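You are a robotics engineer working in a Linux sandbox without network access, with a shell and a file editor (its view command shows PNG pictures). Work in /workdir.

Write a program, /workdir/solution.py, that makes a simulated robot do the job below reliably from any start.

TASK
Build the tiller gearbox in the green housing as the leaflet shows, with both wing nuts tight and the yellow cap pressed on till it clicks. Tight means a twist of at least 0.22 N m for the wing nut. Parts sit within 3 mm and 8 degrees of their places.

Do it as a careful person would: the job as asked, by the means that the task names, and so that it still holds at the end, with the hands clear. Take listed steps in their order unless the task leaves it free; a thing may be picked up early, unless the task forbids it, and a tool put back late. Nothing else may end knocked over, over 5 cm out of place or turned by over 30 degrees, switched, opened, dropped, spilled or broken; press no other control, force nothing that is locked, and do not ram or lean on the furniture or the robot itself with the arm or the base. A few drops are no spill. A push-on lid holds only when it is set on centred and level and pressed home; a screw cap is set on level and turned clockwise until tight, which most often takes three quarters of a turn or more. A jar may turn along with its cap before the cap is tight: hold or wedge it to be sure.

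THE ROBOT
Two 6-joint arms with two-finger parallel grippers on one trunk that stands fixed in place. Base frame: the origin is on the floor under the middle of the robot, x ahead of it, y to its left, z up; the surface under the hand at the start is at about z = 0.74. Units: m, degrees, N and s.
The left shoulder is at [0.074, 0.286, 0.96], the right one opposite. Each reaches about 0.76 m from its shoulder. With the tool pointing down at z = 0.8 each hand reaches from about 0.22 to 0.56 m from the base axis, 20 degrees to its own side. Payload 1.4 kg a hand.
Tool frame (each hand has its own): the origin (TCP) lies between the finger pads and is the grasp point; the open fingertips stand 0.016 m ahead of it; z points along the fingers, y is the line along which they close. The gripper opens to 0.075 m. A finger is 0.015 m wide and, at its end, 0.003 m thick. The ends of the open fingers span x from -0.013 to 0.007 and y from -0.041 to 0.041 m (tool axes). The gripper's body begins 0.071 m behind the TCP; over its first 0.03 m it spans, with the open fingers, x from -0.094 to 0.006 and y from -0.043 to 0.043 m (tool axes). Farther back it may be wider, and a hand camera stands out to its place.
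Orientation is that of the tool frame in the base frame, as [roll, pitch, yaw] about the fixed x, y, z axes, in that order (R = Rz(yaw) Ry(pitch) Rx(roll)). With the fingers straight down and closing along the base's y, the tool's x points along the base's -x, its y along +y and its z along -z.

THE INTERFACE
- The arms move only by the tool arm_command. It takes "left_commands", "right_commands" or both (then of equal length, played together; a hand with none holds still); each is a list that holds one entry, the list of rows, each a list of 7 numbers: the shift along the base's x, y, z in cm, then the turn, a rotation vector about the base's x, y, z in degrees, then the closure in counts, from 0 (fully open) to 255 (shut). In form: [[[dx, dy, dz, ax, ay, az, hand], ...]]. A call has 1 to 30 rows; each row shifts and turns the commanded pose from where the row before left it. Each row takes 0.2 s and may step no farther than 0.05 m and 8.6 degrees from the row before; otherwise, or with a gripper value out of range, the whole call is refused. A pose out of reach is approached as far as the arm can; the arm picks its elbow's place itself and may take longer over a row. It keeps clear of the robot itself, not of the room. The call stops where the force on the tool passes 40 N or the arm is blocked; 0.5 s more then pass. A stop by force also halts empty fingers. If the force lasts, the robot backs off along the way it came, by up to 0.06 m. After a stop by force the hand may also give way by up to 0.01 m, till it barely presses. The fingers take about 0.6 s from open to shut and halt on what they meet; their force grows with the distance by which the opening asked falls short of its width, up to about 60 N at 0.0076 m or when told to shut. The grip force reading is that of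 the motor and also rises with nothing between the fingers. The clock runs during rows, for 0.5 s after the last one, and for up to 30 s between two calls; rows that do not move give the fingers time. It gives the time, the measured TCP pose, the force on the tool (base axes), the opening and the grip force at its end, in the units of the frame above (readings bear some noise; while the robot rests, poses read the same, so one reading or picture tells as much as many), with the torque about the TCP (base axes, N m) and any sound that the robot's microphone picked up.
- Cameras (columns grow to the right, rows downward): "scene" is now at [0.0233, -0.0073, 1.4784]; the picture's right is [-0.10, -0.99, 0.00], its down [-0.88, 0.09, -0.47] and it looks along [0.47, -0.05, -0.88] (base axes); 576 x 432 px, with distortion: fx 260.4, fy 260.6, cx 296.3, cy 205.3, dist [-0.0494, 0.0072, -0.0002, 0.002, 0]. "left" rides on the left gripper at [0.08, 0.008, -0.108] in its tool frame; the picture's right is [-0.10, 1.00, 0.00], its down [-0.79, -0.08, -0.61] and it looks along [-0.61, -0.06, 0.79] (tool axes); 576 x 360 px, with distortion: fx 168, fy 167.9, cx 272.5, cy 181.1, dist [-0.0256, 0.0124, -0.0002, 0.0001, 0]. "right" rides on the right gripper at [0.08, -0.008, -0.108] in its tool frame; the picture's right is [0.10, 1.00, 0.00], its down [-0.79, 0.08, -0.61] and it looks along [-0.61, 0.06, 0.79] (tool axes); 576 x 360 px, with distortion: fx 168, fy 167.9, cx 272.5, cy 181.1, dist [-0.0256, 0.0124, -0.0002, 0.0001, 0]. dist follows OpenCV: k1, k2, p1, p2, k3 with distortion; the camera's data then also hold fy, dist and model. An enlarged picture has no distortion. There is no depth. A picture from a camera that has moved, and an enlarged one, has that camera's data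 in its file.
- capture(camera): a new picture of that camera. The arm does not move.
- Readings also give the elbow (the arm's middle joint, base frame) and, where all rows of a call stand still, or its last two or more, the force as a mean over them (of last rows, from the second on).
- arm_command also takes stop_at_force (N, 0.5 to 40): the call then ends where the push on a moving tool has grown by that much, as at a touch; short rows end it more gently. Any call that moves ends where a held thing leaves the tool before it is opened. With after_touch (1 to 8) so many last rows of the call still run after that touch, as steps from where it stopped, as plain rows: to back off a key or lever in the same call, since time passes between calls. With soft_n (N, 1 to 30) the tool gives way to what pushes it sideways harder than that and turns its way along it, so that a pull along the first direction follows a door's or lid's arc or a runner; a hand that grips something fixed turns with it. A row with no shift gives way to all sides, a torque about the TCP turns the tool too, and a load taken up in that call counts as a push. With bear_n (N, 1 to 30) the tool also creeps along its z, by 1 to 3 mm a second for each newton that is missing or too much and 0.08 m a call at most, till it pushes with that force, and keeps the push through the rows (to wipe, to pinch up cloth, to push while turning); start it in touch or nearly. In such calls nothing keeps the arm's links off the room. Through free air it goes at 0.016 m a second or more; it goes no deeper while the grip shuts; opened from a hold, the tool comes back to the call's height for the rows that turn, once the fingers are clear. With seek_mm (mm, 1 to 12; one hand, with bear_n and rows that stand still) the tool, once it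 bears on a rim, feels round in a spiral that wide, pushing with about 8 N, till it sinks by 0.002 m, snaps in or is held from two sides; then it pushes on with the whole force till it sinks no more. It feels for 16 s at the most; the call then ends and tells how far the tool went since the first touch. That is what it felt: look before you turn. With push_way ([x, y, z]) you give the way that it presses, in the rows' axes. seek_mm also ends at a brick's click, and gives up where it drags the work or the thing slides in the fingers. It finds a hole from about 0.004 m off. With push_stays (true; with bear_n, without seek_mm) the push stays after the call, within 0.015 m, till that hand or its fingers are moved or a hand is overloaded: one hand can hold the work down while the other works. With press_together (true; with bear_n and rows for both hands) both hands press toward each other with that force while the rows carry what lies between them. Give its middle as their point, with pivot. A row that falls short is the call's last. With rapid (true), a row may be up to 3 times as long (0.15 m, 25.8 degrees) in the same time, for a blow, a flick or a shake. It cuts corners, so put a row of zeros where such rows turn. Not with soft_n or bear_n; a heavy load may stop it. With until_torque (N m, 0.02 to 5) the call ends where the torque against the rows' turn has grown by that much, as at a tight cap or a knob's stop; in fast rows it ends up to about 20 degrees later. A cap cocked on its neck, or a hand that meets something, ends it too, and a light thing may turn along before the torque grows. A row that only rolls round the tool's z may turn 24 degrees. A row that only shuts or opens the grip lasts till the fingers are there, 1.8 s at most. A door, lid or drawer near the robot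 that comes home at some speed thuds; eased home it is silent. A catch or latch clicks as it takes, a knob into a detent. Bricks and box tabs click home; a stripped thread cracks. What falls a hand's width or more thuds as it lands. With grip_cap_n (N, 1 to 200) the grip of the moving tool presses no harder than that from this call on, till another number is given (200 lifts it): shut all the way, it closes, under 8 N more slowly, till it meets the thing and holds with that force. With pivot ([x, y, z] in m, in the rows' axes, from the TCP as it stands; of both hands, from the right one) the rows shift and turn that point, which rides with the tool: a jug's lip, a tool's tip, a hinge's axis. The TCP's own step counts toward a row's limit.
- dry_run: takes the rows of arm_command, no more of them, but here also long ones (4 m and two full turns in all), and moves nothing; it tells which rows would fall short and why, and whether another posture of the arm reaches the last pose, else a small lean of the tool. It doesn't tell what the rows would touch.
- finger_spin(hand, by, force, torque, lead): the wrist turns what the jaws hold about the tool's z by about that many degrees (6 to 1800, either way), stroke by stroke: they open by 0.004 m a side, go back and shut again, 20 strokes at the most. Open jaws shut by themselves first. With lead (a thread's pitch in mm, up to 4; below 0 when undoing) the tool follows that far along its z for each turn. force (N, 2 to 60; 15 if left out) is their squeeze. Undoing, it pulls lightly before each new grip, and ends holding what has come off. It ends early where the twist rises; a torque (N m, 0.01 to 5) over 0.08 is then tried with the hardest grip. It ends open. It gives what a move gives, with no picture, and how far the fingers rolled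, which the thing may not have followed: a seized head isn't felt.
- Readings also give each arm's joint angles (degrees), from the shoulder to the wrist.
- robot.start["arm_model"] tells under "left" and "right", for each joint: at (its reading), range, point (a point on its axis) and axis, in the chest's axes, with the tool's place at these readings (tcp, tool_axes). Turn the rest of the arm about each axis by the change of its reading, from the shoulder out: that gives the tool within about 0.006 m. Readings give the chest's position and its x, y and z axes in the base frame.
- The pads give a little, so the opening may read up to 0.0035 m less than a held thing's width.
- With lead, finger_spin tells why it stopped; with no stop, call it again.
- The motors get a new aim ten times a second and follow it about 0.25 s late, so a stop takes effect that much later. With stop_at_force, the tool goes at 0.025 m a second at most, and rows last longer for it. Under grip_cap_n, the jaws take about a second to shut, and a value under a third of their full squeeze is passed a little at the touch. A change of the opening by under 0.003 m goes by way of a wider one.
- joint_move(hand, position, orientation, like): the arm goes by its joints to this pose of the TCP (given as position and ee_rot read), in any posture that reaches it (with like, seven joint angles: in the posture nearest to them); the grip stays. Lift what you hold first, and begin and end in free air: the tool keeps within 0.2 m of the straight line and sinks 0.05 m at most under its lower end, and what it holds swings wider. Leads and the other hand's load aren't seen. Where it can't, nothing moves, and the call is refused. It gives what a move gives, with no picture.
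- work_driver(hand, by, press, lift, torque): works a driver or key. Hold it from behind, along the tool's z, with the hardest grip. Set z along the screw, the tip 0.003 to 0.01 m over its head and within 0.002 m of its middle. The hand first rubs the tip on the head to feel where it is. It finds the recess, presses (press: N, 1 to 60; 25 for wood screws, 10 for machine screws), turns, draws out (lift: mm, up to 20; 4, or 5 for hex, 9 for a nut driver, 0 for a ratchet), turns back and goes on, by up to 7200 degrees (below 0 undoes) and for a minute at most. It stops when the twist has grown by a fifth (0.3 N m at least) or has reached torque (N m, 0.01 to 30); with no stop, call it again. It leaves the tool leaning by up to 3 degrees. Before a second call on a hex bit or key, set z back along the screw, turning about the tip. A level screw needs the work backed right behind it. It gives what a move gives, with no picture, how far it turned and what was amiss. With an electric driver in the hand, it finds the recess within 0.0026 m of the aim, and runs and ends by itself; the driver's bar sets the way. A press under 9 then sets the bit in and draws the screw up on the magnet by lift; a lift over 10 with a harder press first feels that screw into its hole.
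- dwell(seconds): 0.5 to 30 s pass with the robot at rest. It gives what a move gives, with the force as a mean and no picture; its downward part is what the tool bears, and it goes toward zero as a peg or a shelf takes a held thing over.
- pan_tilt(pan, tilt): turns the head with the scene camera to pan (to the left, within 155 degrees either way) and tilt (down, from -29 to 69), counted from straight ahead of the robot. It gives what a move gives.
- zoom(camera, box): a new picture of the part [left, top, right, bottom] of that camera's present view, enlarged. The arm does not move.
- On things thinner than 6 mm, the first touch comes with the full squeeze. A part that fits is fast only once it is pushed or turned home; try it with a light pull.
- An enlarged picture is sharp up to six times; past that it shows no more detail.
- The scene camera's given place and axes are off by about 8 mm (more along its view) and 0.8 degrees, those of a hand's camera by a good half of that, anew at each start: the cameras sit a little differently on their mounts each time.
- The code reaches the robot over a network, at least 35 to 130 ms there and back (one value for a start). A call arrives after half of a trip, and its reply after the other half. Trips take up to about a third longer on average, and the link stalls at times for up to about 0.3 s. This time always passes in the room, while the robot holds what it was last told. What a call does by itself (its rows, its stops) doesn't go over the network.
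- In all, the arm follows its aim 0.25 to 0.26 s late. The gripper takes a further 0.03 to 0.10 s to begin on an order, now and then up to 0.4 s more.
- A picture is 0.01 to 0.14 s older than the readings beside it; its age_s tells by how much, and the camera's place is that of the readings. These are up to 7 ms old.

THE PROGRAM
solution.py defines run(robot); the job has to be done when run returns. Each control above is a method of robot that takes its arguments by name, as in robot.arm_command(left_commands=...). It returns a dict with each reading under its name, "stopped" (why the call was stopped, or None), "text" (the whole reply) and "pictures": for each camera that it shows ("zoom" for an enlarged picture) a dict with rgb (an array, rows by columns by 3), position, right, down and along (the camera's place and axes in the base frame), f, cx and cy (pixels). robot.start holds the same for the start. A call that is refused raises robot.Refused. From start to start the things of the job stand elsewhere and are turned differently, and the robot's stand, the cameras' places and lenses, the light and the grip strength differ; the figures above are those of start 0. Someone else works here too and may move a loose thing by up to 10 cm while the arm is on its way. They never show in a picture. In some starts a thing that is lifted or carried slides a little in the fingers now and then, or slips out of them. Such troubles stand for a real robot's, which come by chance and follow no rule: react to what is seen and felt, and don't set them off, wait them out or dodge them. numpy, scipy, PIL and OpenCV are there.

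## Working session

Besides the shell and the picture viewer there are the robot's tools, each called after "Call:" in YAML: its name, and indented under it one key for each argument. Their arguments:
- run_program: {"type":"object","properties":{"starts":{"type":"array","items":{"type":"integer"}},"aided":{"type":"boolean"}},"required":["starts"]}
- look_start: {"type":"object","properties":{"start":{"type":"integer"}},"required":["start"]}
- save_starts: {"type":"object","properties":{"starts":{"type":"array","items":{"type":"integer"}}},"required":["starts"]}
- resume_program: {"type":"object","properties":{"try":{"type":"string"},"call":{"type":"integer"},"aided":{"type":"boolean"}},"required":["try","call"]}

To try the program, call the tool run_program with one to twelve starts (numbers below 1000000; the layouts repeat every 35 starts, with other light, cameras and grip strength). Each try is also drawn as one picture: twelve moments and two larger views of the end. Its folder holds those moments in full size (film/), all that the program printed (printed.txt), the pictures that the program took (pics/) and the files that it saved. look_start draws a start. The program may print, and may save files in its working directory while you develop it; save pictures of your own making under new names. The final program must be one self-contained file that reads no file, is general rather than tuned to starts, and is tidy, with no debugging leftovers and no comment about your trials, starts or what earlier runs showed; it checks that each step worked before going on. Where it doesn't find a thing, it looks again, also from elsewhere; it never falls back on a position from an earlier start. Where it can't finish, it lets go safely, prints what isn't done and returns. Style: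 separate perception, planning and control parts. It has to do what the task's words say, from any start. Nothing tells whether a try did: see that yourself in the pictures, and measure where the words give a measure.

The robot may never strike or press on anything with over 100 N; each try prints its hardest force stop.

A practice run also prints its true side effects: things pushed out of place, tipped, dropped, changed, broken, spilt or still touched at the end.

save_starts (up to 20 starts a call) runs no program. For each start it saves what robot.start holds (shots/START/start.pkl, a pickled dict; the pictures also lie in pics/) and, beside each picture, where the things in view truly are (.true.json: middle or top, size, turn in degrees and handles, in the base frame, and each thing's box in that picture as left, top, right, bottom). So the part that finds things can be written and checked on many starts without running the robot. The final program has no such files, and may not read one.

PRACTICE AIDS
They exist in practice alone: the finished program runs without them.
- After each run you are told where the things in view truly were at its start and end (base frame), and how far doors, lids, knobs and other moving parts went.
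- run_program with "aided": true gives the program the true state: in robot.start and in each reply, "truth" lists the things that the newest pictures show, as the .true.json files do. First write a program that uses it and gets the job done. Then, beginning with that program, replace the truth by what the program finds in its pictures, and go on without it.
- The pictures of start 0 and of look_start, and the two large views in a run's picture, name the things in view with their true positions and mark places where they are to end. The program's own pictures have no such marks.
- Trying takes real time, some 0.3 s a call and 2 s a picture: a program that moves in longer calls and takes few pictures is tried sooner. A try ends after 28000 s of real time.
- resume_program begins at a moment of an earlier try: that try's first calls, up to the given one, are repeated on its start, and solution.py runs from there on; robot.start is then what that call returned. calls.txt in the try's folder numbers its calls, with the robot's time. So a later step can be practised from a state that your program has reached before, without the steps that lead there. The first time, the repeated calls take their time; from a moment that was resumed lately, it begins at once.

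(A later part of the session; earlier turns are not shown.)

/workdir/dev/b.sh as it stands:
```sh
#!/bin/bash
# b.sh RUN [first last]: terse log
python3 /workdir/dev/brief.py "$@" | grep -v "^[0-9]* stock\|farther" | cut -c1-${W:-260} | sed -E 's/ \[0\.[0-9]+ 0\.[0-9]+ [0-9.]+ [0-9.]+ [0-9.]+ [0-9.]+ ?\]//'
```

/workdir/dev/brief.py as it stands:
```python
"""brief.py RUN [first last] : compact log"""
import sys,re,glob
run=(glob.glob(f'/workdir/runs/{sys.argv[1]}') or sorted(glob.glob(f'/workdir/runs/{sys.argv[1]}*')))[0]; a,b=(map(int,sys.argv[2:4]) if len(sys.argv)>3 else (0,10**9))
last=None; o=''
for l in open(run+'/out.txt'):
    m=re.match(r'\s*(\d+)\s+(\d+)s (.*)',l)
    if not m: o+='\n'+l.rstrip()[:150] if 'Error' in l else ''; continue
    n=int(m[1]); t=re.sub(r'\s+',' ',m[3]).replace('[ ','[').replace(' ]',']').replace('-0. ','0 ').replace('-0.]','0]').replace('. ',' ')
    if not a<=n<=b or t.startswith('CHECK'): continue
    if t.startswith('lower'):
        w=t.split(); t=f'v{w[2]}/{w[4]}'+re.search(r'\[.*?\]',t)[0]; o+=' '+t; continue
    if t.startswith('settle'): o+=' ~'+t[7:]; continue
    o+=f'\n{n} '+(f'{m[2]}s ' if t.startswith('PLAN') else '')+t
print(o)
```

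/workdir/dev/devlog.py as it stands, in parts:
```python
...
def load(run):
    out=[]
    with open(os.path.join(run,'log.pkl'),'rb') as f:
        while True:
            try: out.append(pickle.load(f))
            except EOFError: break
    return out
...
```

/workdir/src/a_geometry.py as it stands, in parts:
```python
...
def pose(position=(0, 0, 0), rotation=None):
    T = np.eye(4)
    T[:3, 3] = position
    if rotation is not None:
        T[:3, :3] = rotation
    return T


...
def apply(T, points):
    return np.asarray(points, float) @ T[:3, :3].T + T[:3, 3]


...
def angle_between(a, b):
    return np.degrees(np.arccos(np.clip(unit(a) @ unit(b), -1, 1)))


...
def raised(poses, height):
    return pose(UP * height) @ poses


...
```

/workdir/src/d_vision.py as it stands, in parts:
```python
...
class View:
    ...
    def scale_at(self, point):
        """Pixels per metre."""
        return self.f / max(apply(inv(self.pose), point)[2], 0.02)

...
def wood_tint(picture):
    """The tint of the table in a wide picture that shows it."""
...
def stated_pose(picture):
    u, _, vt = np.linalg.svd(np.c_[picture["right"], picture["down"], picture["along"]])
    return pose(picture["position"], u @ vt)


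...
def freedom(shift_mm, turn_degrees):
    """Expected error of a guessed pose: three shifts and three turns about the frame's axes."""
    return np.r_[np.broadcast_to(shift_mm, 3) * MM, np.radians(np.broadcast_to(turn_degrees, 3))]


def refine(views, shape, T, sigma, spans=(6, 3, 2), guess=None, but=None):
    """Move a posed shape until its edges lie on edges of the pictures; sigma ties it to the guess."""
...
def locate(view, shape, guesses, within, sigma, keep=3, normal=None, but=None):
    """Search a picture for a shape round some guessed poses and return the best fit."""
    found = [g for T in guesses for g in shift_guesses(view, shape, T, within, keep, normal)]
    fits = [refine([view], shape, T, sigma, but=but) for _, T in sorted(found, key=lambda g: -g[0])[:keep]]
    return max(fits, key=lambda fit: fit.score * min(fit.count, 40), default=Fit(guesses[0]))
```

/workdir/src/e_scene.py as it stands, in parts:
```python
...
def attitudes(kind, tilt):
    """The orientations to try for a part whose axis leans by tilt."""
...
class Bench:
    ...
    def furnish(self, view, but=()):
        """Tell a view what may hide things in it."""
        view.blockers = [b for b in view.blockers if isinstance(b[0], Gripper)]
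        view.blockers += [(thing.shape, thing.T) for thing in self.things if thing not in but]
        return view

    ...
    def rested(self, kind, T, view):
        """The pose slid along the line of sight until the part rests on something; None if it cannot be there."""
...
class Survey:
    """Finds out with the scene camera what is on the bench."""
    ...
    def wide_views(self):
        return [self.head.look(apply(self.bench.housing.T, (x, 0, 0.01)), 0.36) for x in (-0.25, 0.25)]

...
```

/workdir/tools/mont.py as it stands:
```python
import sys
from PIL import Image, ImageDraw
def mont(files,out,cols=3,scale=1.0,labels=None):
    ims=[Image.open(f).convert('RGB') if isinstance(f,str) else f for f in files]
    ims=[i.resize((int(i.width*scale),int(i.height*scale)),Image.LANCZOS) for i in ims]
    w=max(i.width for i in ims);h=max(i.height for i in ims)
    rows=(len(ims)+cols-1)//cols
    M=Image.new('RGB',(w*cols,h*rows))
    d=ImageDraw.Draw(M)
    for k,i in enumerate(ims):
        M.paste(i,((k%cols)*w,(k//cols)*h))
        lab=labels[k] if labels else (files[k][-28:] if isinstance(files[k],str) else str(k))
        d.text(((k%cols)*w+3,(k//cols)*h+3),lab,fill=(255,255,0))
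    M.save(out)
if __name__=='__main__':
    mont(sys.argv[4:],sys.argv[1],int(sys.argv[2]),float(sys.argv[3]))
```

View /workdir/runs/032_start19/film.png

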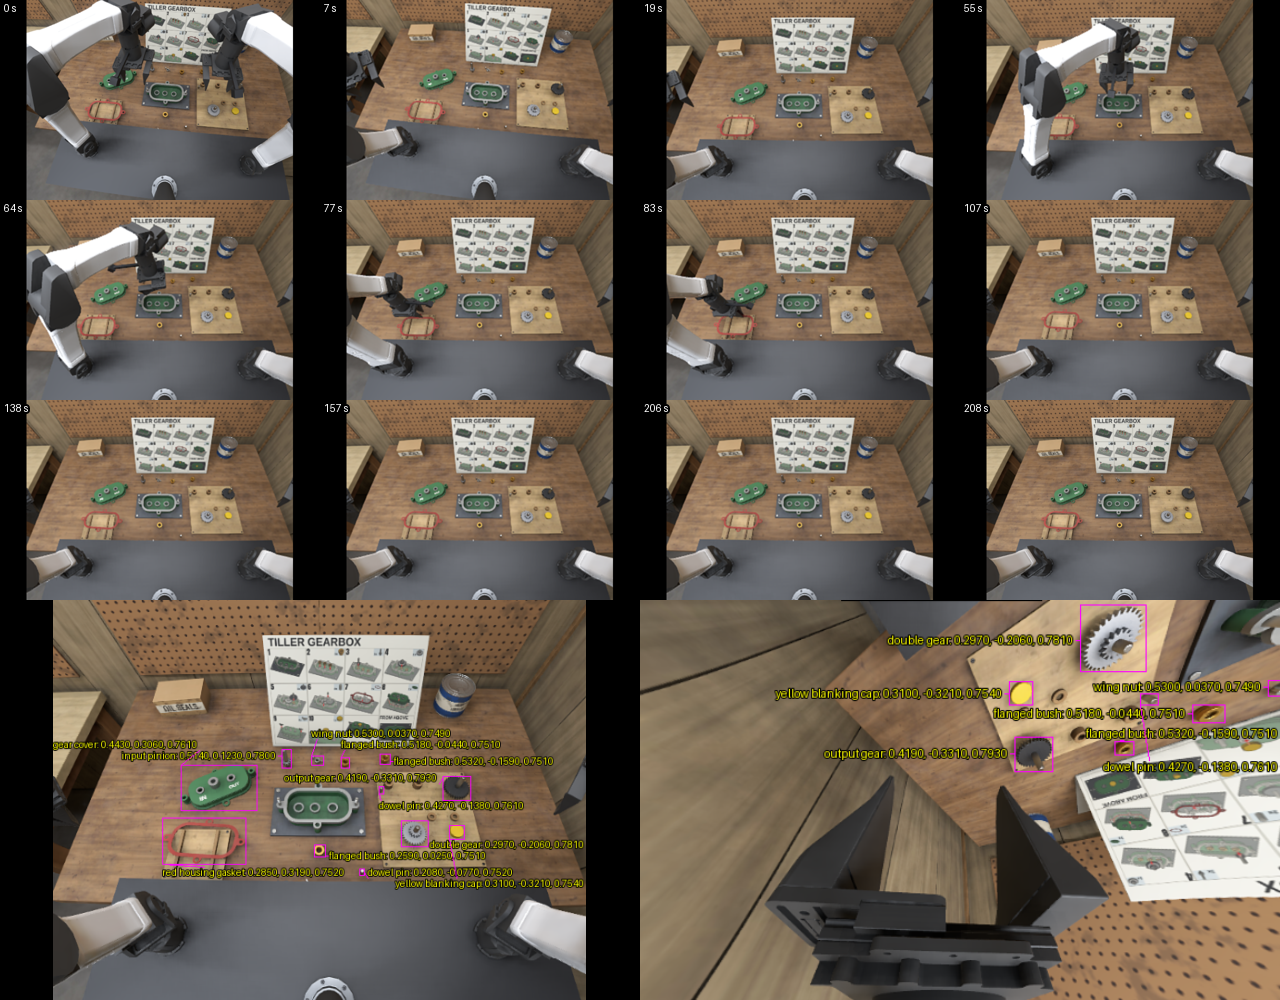

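```bash
cd /workdir; grep " stock " runs/032_start19/out.txt | cut -c1-130; grep " stock " runs/032_start7/out.txt | grep -o "^ *[0-9]*\|wing nut [^;]*"; dev/b.sh 032_start7 143 155; cat src/c_robot.py | sed -n 1,61p; rm -f view/*; python3 tools/mont.py view/a.png 3 0.8 runs/032_start7/dbg/0155.jpg runs/032_start7/dbg/0158.jpg runs/032_start7/dbg/0162.jpg runs/032_start7/my/0236_right.png runs/032_start7/my/0236_left.png runs/032_start7/dbg/0239.jpg runs/032_start7/dbg/0099.jpg runs/032_start19/my/0050_scene.png runs/032_start19/my/0049_scene.png 2>&1 | tail -2; ls runs/032_start7/my | grep "^023"; ls runs/032_start19/my | grep "^00[45]"
```

```text
  30   82s stock gasket 0.72 [0.249 0.326 0.758] t0; cover 0.68 [0.441 0.301 0.762] t1; dowel 0.67 [ 0.204 -0.08   0.752] t1; doub
  64  205s stock cover 0.68 [0.441 0.3   0.762] t1; dowel 0.67 [ 0.204 -0.08   0.752] t1; double gear 0.66 [ 0.293 -0.21   0.782] 
  81  314s stock cover 0.68 [0.441 0.3   0.763] t1; dowel 0.67 [ 0.204 -0.08   0.752] t1; double gear 0.67 [ 0.293 -0.21   0.782] 
  98  416s stock cover 0.68 [0.441 0.301 0.762] t1; dowel 0.66 [ 0.204 -0.08   0.752] t1; double gear 0.66 [ 0.293 -0.21   0.782] 
  30
wing nut 0.61 [ 0.194 -0.052  0.75 ] t1
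wing nut 0.56 [0.512 0.052 0.75 ] t1
 179
wing nut 0.61 [ 0.194 -0.052  0.75 ] t1
wing nut 0.56 [0.368 0.07  0.818] t0
 207
wing nut 0.61 [ 0.194 -0.052  0.75 ] t1
 319

143  nut 0.54 [-0.2 -0.8 -0.1] lag 0
144 swing to 187: 187 turned 1967 w 15.1 [-0.5 2.5 -2.] [-0.2 -0.7 1.] [-0.04 -0.14 0.09]
145 swing to 6: 6 turned 2147 w 49.9 [-0.8 -1.5 -2.1] [-2 1.2 0.3] [-0.02 0 -0.02]
146  nut 0.53 [-0.4 0.2 -0.8] lag -0
147 HEARD None stopped in row 6 (left hand): the torque grew by the amount asked; the commanded pose is n
147 swing to 187: 69 turned 2147 w 14.3 [-4.4 0.9 -1.9] [-0.8 0.2 0.3] [-0.01 0.02 -0.08]
148 swing to 69: 69 turned 2209 w 50.1 [-2.1 -0.3 -2.5] [0.4 0.9 -0.1] [0 -0.03 0.02]
149  nut 0.45 [-2.1 -1.9 0.5] lag 20
150 swing to 49: 49 turned 2189 w 50.1 [-1.7 0.7 -3.1] [-1.6 0.2 0.1] [-0.02 0.05 -0.03]
151  nut 0.55 [-0.4 -1.8 -0.3] lag -1
152 HEARD None stopped in row 9 (left hand): the torque grew by the amount asked; the commanded pose is n
152 swing to 119: 71 turned 2190 w 14.0 [-3.8 0.9 -3.3] [0 0.5 -0.5] [0.04 0.05 -0.05]
154 fix 0.65 658 [-1.8 -2.3 -0.7 0 0 -0.3]
155 check 0.27 260 [0 1.1 0.9 0.3 -0.1 2.4]


# The gripper in the tool's frame, in mm. Sections are given as z, the least x, and the finger's thickness.
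TIP_Z, FRONT_X, FULL_OPENING = 16.0, 6.5, 75.2
FINGER = np.array([(TIP_Z, -5.0, 3.0), (-9, -28.5, 7.3), (-38, -58, 20.0), (-50, -94, 24.0), (-62, -94, 24.0)])
FINGER_OUTLINE = np.array([[(6.3, 3.62, 11.5), (6.3, 6.98, -8)], [(6.3, 8.24, -13), (6.3, 13.17, -25)],
                           [(3, 0.1, 16), (-4, 0.1, 16)], [(-8, 0.1, 12.58), (-18, 0.1, 1.58)],
                           [(6.45, 0.6, 15.5), (6.72, 2.6, 15.5)]])
HAND_BOXES = (((-94, -43, -95), (6.5, 43, -62)), ((-75, -31, -200), (-13, 31, -95)),
              ((68, -24, -137), (106, 24, -99)), ((-13, -14, -128), (68, 14, -116)))


class Gripper:
    """The fingers at one opening, with the hand behind them."""

    middle, reach = np.zeros(3), 0.13

    def __init__(self, opening):
        self.inner = opening / MM / 2
        self.corners = [np.vstack([self.section(z, side) for z in ends]) * MM
                        for side in (1, -1) for ends in zip(FINGER[:, 0], FINGER[1:, 0])]
        self.corners.append(np.array(list(itertools.product(*zip(*HAND_BOXES[0])))) * MM)
        self.pieces = [ConvexHull(corners).equations for corners in self.corners]

    def section(self, z, side):
        """The four corners of a finger at one depth: front inner, front outer, back outer, back inner."""
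        back, thickness = (np.interp(-z, -FINGER[:, 0], FINGER[:, k]) for k in (1, 2))
        inner, outer = side * self.inner, side * (self.inner + thickness)
        return np.array([(FRONT_X, inner, z), (FRONT_X, outer, z), (back, outer, z), (back, inner, z)])

    def hides(self, points, eye, skin=-0.5 * MM):
        hidden = np.zeros(len(points), bool)
        for planes in self.pieces:
            start, slope = points @ planes[:, :3].T + planes[:, 3] + skin, (eye - points) @ planes[:, :3].T
            t = -start / np.where(np.abs(slope) < 1e-12, 1e-12, slope)
            hidden |= np.where(slope < 0, t, 0).max(1).clip(0) < np.where(slope >= 0, t, 1).min(1)
        return hidden

    def edges(self, eye):
        """The outline of the open fingers' ends as the hand camera sees it."""
        lines = [(line + [0, self.inner, 0]) * [1, side, 1] for side in (1, -1) for line in FINGER_OUTLINE]
        points = [np.linspace(a, b, 2 + int(np.linalg.norm(b - a) / 0.5)) for a, b in lines]
        return np.vstack(points) * MM, np.vstack([np.tile(unit(p[-1] - p[0]), (len(p), 1)) for p in points])

    def probes(self):
        """Points all over the surface, and the room that each one needs for the gaps between them."""
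        rings = []
        for side in (1, -1):
            for z in (TIP_Z, 13, 10, 6, 2, -3, -8, -14, -21, -29, -38, -50, -62):
                rings.append(ring(self.section(z, side), 3.5 + (TIP_Z - z) * 0.12))
        for low, high in HAND_BOXES:
            for z in np.linspace(low[2], high[2], 2 + (high[2] - low[2]) // 30):
                rings.append(ring([(low[0], low[1], z), (high[0], low[1], z), (high[0], high[1], z), (low[0], high[1], z)], 16))
        points = np.vstack(rings)
        return points * MM, np.clip((TIP_Z - points[:, 2]) * 0.07, 0, 7) * MM


def ring(corners, step):
    corners = np.asarray(corners, float)
    return np.vstack([np.linspace(a, b, 1 + int(np.linalg.norm(b - a) / step), endpoint=False)
                      for a, b in zip(corners, np.roll(corners, -1, 0))])
    fp = builtins.open(filename, "rb")
FileNotFoundError: [Errno 2] No such file or directory: 'runs/032_start7/my/0236_left.png'
0232_left.png
0236_right.png
0239_left.png
0040_left.png
0044_left.png
0048_scene.png
0049_scene.png
0050_scene.png
0051_scene.png
0052_scene.png
0053_scene.png
0054_scene.png
0055_scene.png
0056_scene.png
0057_scene.png
0058_scene.png
0059_scene.png
```

```bash
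cd /workdir; rm -f view/*; python3 tools/mont.py view/a.png 3 0.8 runs/032_start7/dbg/0155.jpg runs/032_start7/dbg/0158.jpg runs/032_start7/dbg/0162.jpg runs/032_start7/my/0236_right.png runs/032_start7/dbg/0239.jpg runs/032_start7/dbg/0099.jpg runs/032_start19/my/0048_scene.png runs/032_start19/my/0051_scene.png runs/032_start19/my/0050_scene.png 2>&1 | tail -2
```

```text
(no output)
```

View /workdir/view/a.png

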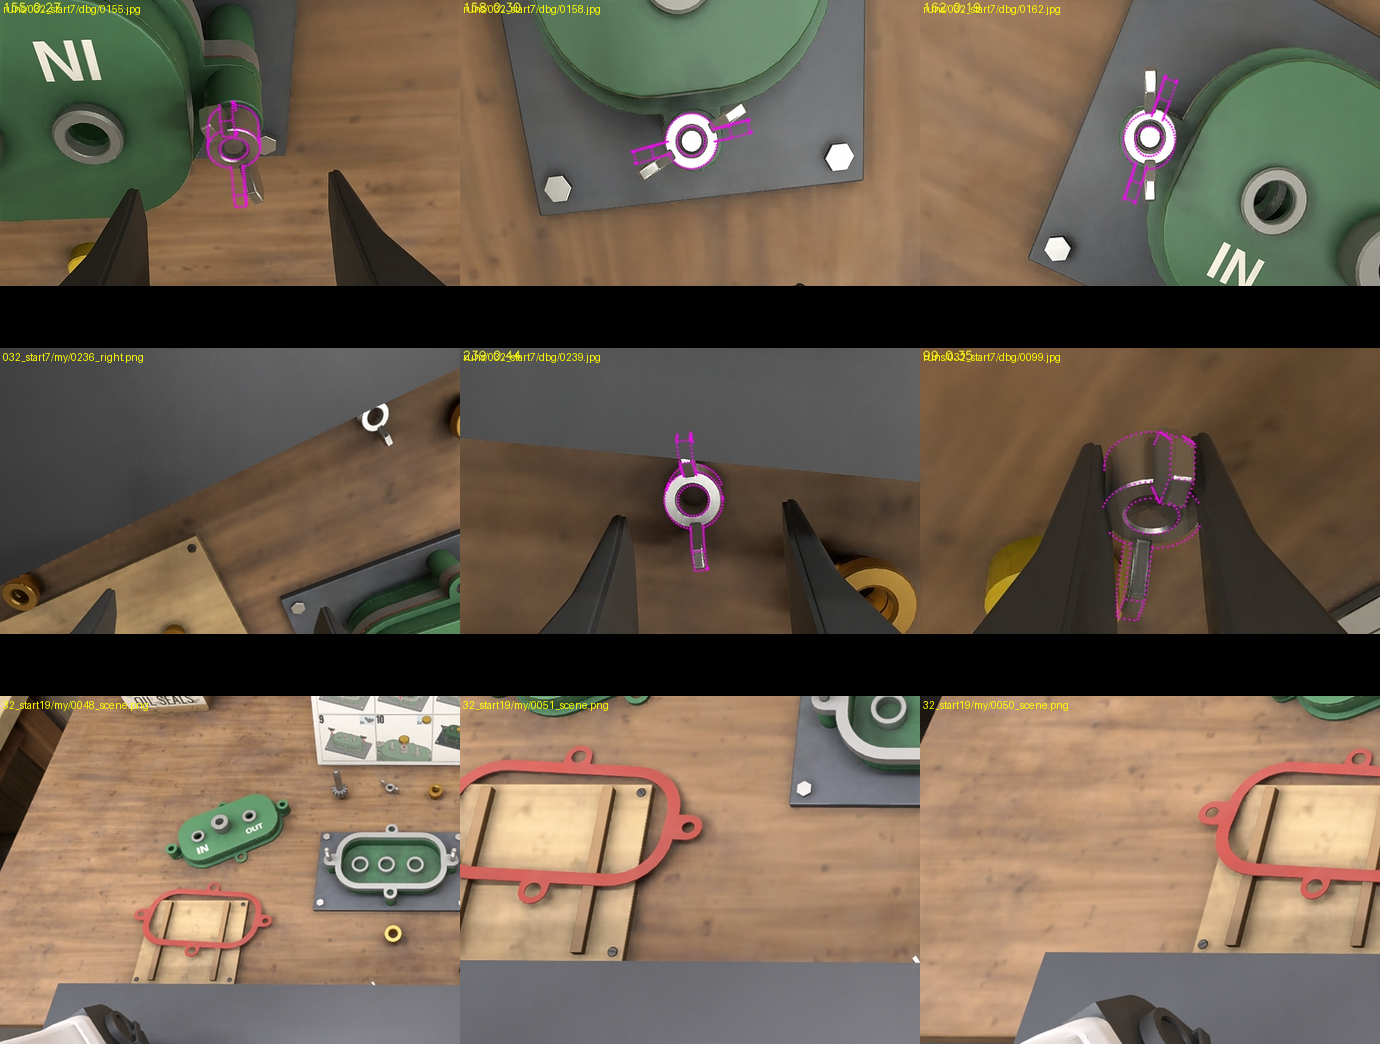

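```bash
cd /workdir; sed -n 1,141p src/a_geometry.py | grep -n "class \|^def \|^import\|^from\|^[A-Z]" ; sed -n 1,40p src/a_geometry.py; cat dev/t3.py; cat dev/harness.py
```

```text
3:The program has five parts: geometry, the shapes of the things, perception, planning and control.
4:Lengths are in metres and poses are 4 x 4 matrices, unless a name says otherwise.
6:import functools
7:import itertools
9:import cv2
10:import numpy as np
11:from scipy import ndimage
12:from scipy.spatial import ConvexHull
13:from scipy.spatial.transform import Rotation
16:class Trouble(Exception):
20:class Lost(Trouble):
28:MM = 0.001
29:TABLE_Z = 0.74
30:UP = np.array([0.0, 0.0, 1.0])
33:def unit(v):
37:def pose(position=(0, 0, 0), rotation=None):
45:def rot(vector):
50:def turn(axis, degrees):
54:def rotvec(R):
58:def inv(T):
62:def apply(T, points):
66:def shifted(T, shift):
70:def turned_about(T, point, R):
75:def swing(a, b):
84:def angle_between(a, b):
88:def heading(v):
92:def wrap(degrees, period=360.0):
96:def difference(A, B):
101:def stepped(T, step):
105:def gap(A, B):
111:def blend(A, B, share):
115:def spun(degrees):
119:def spin_between(T, reference):
125:def backed(tools, distance):
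130:def raised(poses, height):
134:def spread(poses, points):
139:def tool_rotation(yaw, pitch=0.0, side=0.0):
"""Assemble the tiller gearbox with a two-armed robot.

The program has five parts: geometry, the shapes of the things, perception, planning and control.
Lengths are in metres and poses are 4 x 4 matrices, unless a name says otherwise.
"""
import functools
import itertools

import cv2
import numpy as np
from scipy import ndimage
from scipy.spatial import ConvexHull
from scipy.spatial.transform import Rotation


class Trouble(Exception):
    """A step did not go as planned; the message says how."""


class Lost(Trouble):
    """A part is not where it was thought to be."""


# ======================================================================================
# Geometry
# ======================================================================================

MM = 0.001
TABLE_Z = 0.74
UP = np.array([0.0, 0.0, 1.0])


def unit(v):
    return np.asarray(v, float) / max(np.linalg.norm(v), 1e-12)


def pose(position=(0, 0, 0), rotation=None):
    T = np.eye(4)
    T[:3, 3] = position
    if rotation is not None:
import harness as h, time, pickle, json
from harness import g
globals().update({k:v for k,v in g.items() if not k.startswith('__')})
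import truthbench
import sys,vis,os
class FakeRobot: pass
def bench_for(s):
    r=FakeRobot(); r.start=pickle.load(open(f'/workdir/shots/{s}/start.pkl','rb'))
    arms=[Arm(r,x) for x in ('left','right')]
    truth=json.load(open(f'/workdir/shots/{s}/pics/000_scene.true.json'))['things']
    fn=f'/workdir/shots/{s}/housing.npy'
    if not os.path.exists(fn):
        p=dict(r.start['pictures']['scene']); Km=np.array([[p['f'],0,p['cx']],[0,p['f'],p['cy']],[0,0,1]])
        rgb=cv2.undistort(p['rgb'],Km,np.array(p['dist'])); p['rgb']=cv2.resize(rgb,None,fx=2,fy=2,interpolation=cv2.INTER_CUBIC); p['f']*=2; p['cx']=p['cx']*2+0.5; p['cy']=p['cy']*2+0.5
        v=View(p); fit=locate(v,HOUSING,[pose((0.43,0.03,TABLE_Z),turn(UP,a-90)) for a in (-4,0,4)],0.2,freedom((10,10,0.1),(0.1,0.1,2)),normal=UP)
        off=np.median([v.on_level((np.array(t['box'][:2])+t['box'][2:])+0.5-1,t['centre'][2])-t['centre'] for t in truth if 'box' in t and t['name'] in ('flanged bush','wing nut','dowel pin','yellow blanking cap')],axis=0)
        print('housing',fit.score,fit.T[:3,3],off); np.save(fn,pose(np.r_[fit.T[:2,3]-off[:2],TABLE_Z],turn(UP,-90)))
    H=np.load(fn); b=Bench(H)
    b.fixed+=[Thing(BOARD,H@pose((0.2855,-0.015,0))),Thing(RACK,H@pose((-0.3005,-0.119,0))),Thing(ROBOT,pose((0,0,TABLE_Z))),Thing(LEAFLET,H@pose((0,0.22,0))@pose(rotation=turn([1,0,0],62))@pose((0,0.148,0)))]
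    b.parts=[p for p in (truthbench.part_from_truth(g,t) for t in truth) if p]
    return b,arms
def test(s,seats=SEATS):
    b,arms=bench_for(s); pl=Planner(b,arms); o=[]; t0=time.time()
    for seat in SEATS:
        for _ in range(4):
            mine=[p for p in b.loose if p.kind is seat.kind]
            if not mine: break
            if seat not in seats: p=max(mine,key=lambda p:p.middle[0]); p.T,p.seat=b.housing.T@seat.T,seat; break
            t1=time.time()
            try: t=pl.next_move(seat)
            except Trouble as e: o.append(f'NONE-{seat.name}'); break
            part=t.part; lean=lambda T:np.degrees(np.arccos(-(T@t.grip)[2,2]))
            o.append(f'{part.kind.name[:3]}:{t.arm.side[0]}{t.cost:.1f}/{lean(part.T):.0f}/{lean(t.goal):.0f}'+(f's{t.stroke}h{t.hold.width*1e3:.0f}' if t.stroke else '')+('' if t.seat else f'->{t.goal[:2,3].round(2)}t{angle_between(t.goal[:3,2],UP):.0f}({time.time()-t1:.0f}s)'))
            if t.seat: part.T,part.seat=b.housing.T@seat.T,seat; break
            part.T=come_to_rest(part.kind,t.goal)
    print(s,b.housing.T[:2,3],f'{time.time()-t0:.0f}s',*o,flush=True)
if __name__=='__main__':
  for s in map(int,sys.argv[1:]): test(s)
"""Development harness: module from src, logging, overlays, checkpoints."""
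import sys,types,pickle,os,time,io,traceback,numpy as np,cv2
sys.path.insert(0,'/workdir/dev')
import vis
from devlog import Logged
gen=types.ModuleType('gen'); sys.modules['gen']=gen; g=gen.__dict__
vis.use(g)
np.set_printoptions(precision=3,suppress=True,linewidth=200)
R=[None]; T0=time.time(); out=[None]
def LOG(*a):
    if out[0] is None: print(*a); return
    print(f'{R[0].n:4d} {time.time()-T0:4.0f}s',*a,file=out[0],flush=True)
g['LOG']=LOG
pending={}
_refine=g['refine']
def refine(views,shape,T,*a,**k):
    f=_refine(views,shape,T,*a,**k)
    v=views[0]
    if out[0] is not None and v.size[0]>=570 and len(views)==1:
        key=(id(v),id(shape))
        if key not in pending or pending[key][2].score<=f.score: pending[key]=(v,shape,f,v.pose.copy(),list(v.blockers),k.get('but'))
    return f
g['refine']=refine
def flush():
    byview={}
    for v,shape,f,P,B,but in pending.values(): byview.setdefault(id(v),[]).append((v,shape,f,P,B))
    for items in byview.values():
        v=items[0][0]
        if not hasattr(v,'tag') or v.tag[1]=='scene': continue
        keep=v.pose,v.blockers; v.pose,v.blockers=items[0][3],items[0][4]
        items=sorted(items,key=lambda i:-i[2].score)[:2]
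        im=vis.overlay(v,[(s,f.T) for _,s,f,_,_ in items]); v.pose,v.blockers=keep
        cv2.putText(im,f'{v.tag[0]} '+' '.join(f'{f.score:.2f}' for _,_,f,_,_ in items),(3,14),0,0.5,(255,255,0),1,cv2.LINE_AA)
        vis.save(f'dbg/{v.tag[0]:04d}.jpg',im)
    pending.clear()
_look=g['Arm'].look
def look(self,*a,**k):
    flush(); v=_look(self,*a,**k); v.tag=(R[0].n,self.side); return v
g['Arm'].look=look
_hlook=g['Head'].look
def hlook(self,*a,**k):
    flush(); v=_hlook(self,*a,**k); v.tag=(R[0].n,'head'); return v
g['Head'].look=hlook
_fp=g['View'].for_parts
def fp(self,*a,**k):
    v=_fp(self,*a,**k)
    if hasattr(self,'tag') and self.tag[1]!='head': v.tag=self.tag
    return v
g['View'].for_parts=fp
_follow=g['follow_part']
def follow(view,kind,*a,**k):
    f=_follow(view,kind,*a,**k)
    if out[0] is not None: pending[id(view),id(kind.shape)]=(view,kind.shape,f,view.pose.copy(),list(view.blockers),None)
    return f
g['follow_part']=follow
def named():
    d={}
    for n,o in g.items():
        if isinstance(o,(g['Shape'],g['Kind'])): d[n]=o
        if isinstance(o,g['Kind']): d[n+'.shape']=o.shape
    for k,s in enumerate(g['SEATS']): d[f'seat{k}']=s
    for kind,hs in g['HOLDS'].items():
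        for k,h in enumerate(hs): d[f'hold{kind.name}{k}']=h
    return d
def checkpoint(state,label=''):
    ids={id(o):n for n,o in named().items()}; ids[id(R[0])]='robot'
    class P(pickle.Pickler):
        def persistent_id(s,o): return ids.get(id(o))
    with open(f'ck_{R[0].n}.pkl','wb') as f: P(f).dump(state)
    LOG('CHECKPOINT',R[0].n,label)
def restore(fn):
    d=named(); d['robot']=R[0]
    class U(pickle.Unpickler):
        def persistent_load(s,i): return d[i]
    with open(fn,'rb') as f: return U(f).load()
def begin(robot,first=0):
    open('src.txt','w').write(vis.source()); R[0]=Logged(robot); R[0].n=first; out[0]=open('out.txt','w'); os.makedirs('dbg',exist_ok=True); return R[0]
def guarded(fn):
    try: fn()
    except Exception:
        LOG(traceback.format_exc()); print(traceback.format_exc()[-600:])
    flush()
```

```bash
cd /workdir; cat > dev/t13.py <<'E'
from t4 import *
class H2(FakeHead):
    def __init__(s,run,first,last):
        L=load(run); Z=[e for e in L if e[1]=='zoom' and e[2]['camera']=='scene' and (e[0]<14 or first<=e[0]<=last)]
        s.all=Z; s.pics=[pic(run,e) for e in Z if e[0]<14]; s.pose=stated_pose(s.pics[-1]); s.run=run
        s.wood=wood_tint(pic(run,next(e for e in L if e[1]=='capture')))
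        for q in s.pics: q['wood']=s.wood
    def later(s):
        s.pics=[dict(pic(s.run,e),wood=s.wood) for e in s.all if e[0]>=14]
def later(run,first,last):
    head=H2('/workdir/runs/'+run,first,last); s=Survey(head); head.later(); return s
if __name__=='__main__':
    s=later('032_start19',46,64); b=s.bench; view=b.furnish(s.wide_views()[0]); kind=GASKET
    near=apply(b.housing.T,(-0.3,-0.12,0.017)); t0=time.time()
    fit = locate(view, kind.shape, [pose(near, R) for R in attitudes(kind, 0)], 0.13, freedom((10, 10, 2), (4, 4, 5)), keep=4, normal=UP)
    print(fit.score,fit.count,fit.T[:3,3],angle_between(fit.T[:3,2],UP),time.time()-t0,len(attitudes(kind,0)),view.scale_at(near))
    for k in range(3):
        fit=refine([view],kind.shape,fit.T,freedom(10,10),(6,4,3,2)); T=b.rested(kind,fit.T,view); print(fit.score,fit.count,fit.T[:3,3],angle_between(fit.T[:3,2],UP),None if T is None else T[:3,3])
    for kind in LARGE_KINDS:
        for z in (RIM_Z*MM,):
            f=refine([view],kind.shape,raised(b.housing.T,z),freedom(5,5),(6,4,3,2),but=b.housing.T); print('on housing',kind.name,f.score,f.count)
E
python3 dev/t13.py
```

```text
0.38268126551680204 532 [0.286 0.314 0.758] 2.8100955409523074 2.1251473426818848 74 836.7031652472764
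0.4058170992684944 532 [0.282 0.309 0.769] 0.3647303467495768 [0.29  0.318 0.748]
0.41324457886925947 532 [0.28  0.306 0.775] 1.913868627260753 [0.287 0.315 0.756]
0.41854391283630715 532 [0.279 0.305 0.777] 2.6083979824733885 [0.287 0.314 0.757]
on housing gasket 0.8375256876518611 526
on housing cover 0.33618709945616254 871
```

```bash
cd /workdir; ls; wc -l src/*; cat dev/opt.json
```

```text
dev
keep
pics
runs
shots
solution.py
src
start0
tools
view
   141 src/a_geometry.py
   211 src/b_solids.py
   142 src/c_parts.py
    61 src/c_robot.py
    66 src/c_seats.py
   305 src/d_vision.py
   342 src/e_scene.py
    85 src/f_kinematics.py
   254 src/g_planner.py
   238 src/h_arm.py
   447 src/i_handling.py
   105 src/j_job.py
  2397 total
{"skip":[0,1,2,3,4,5,6,7],"troubles":4,"minutes":35}
```

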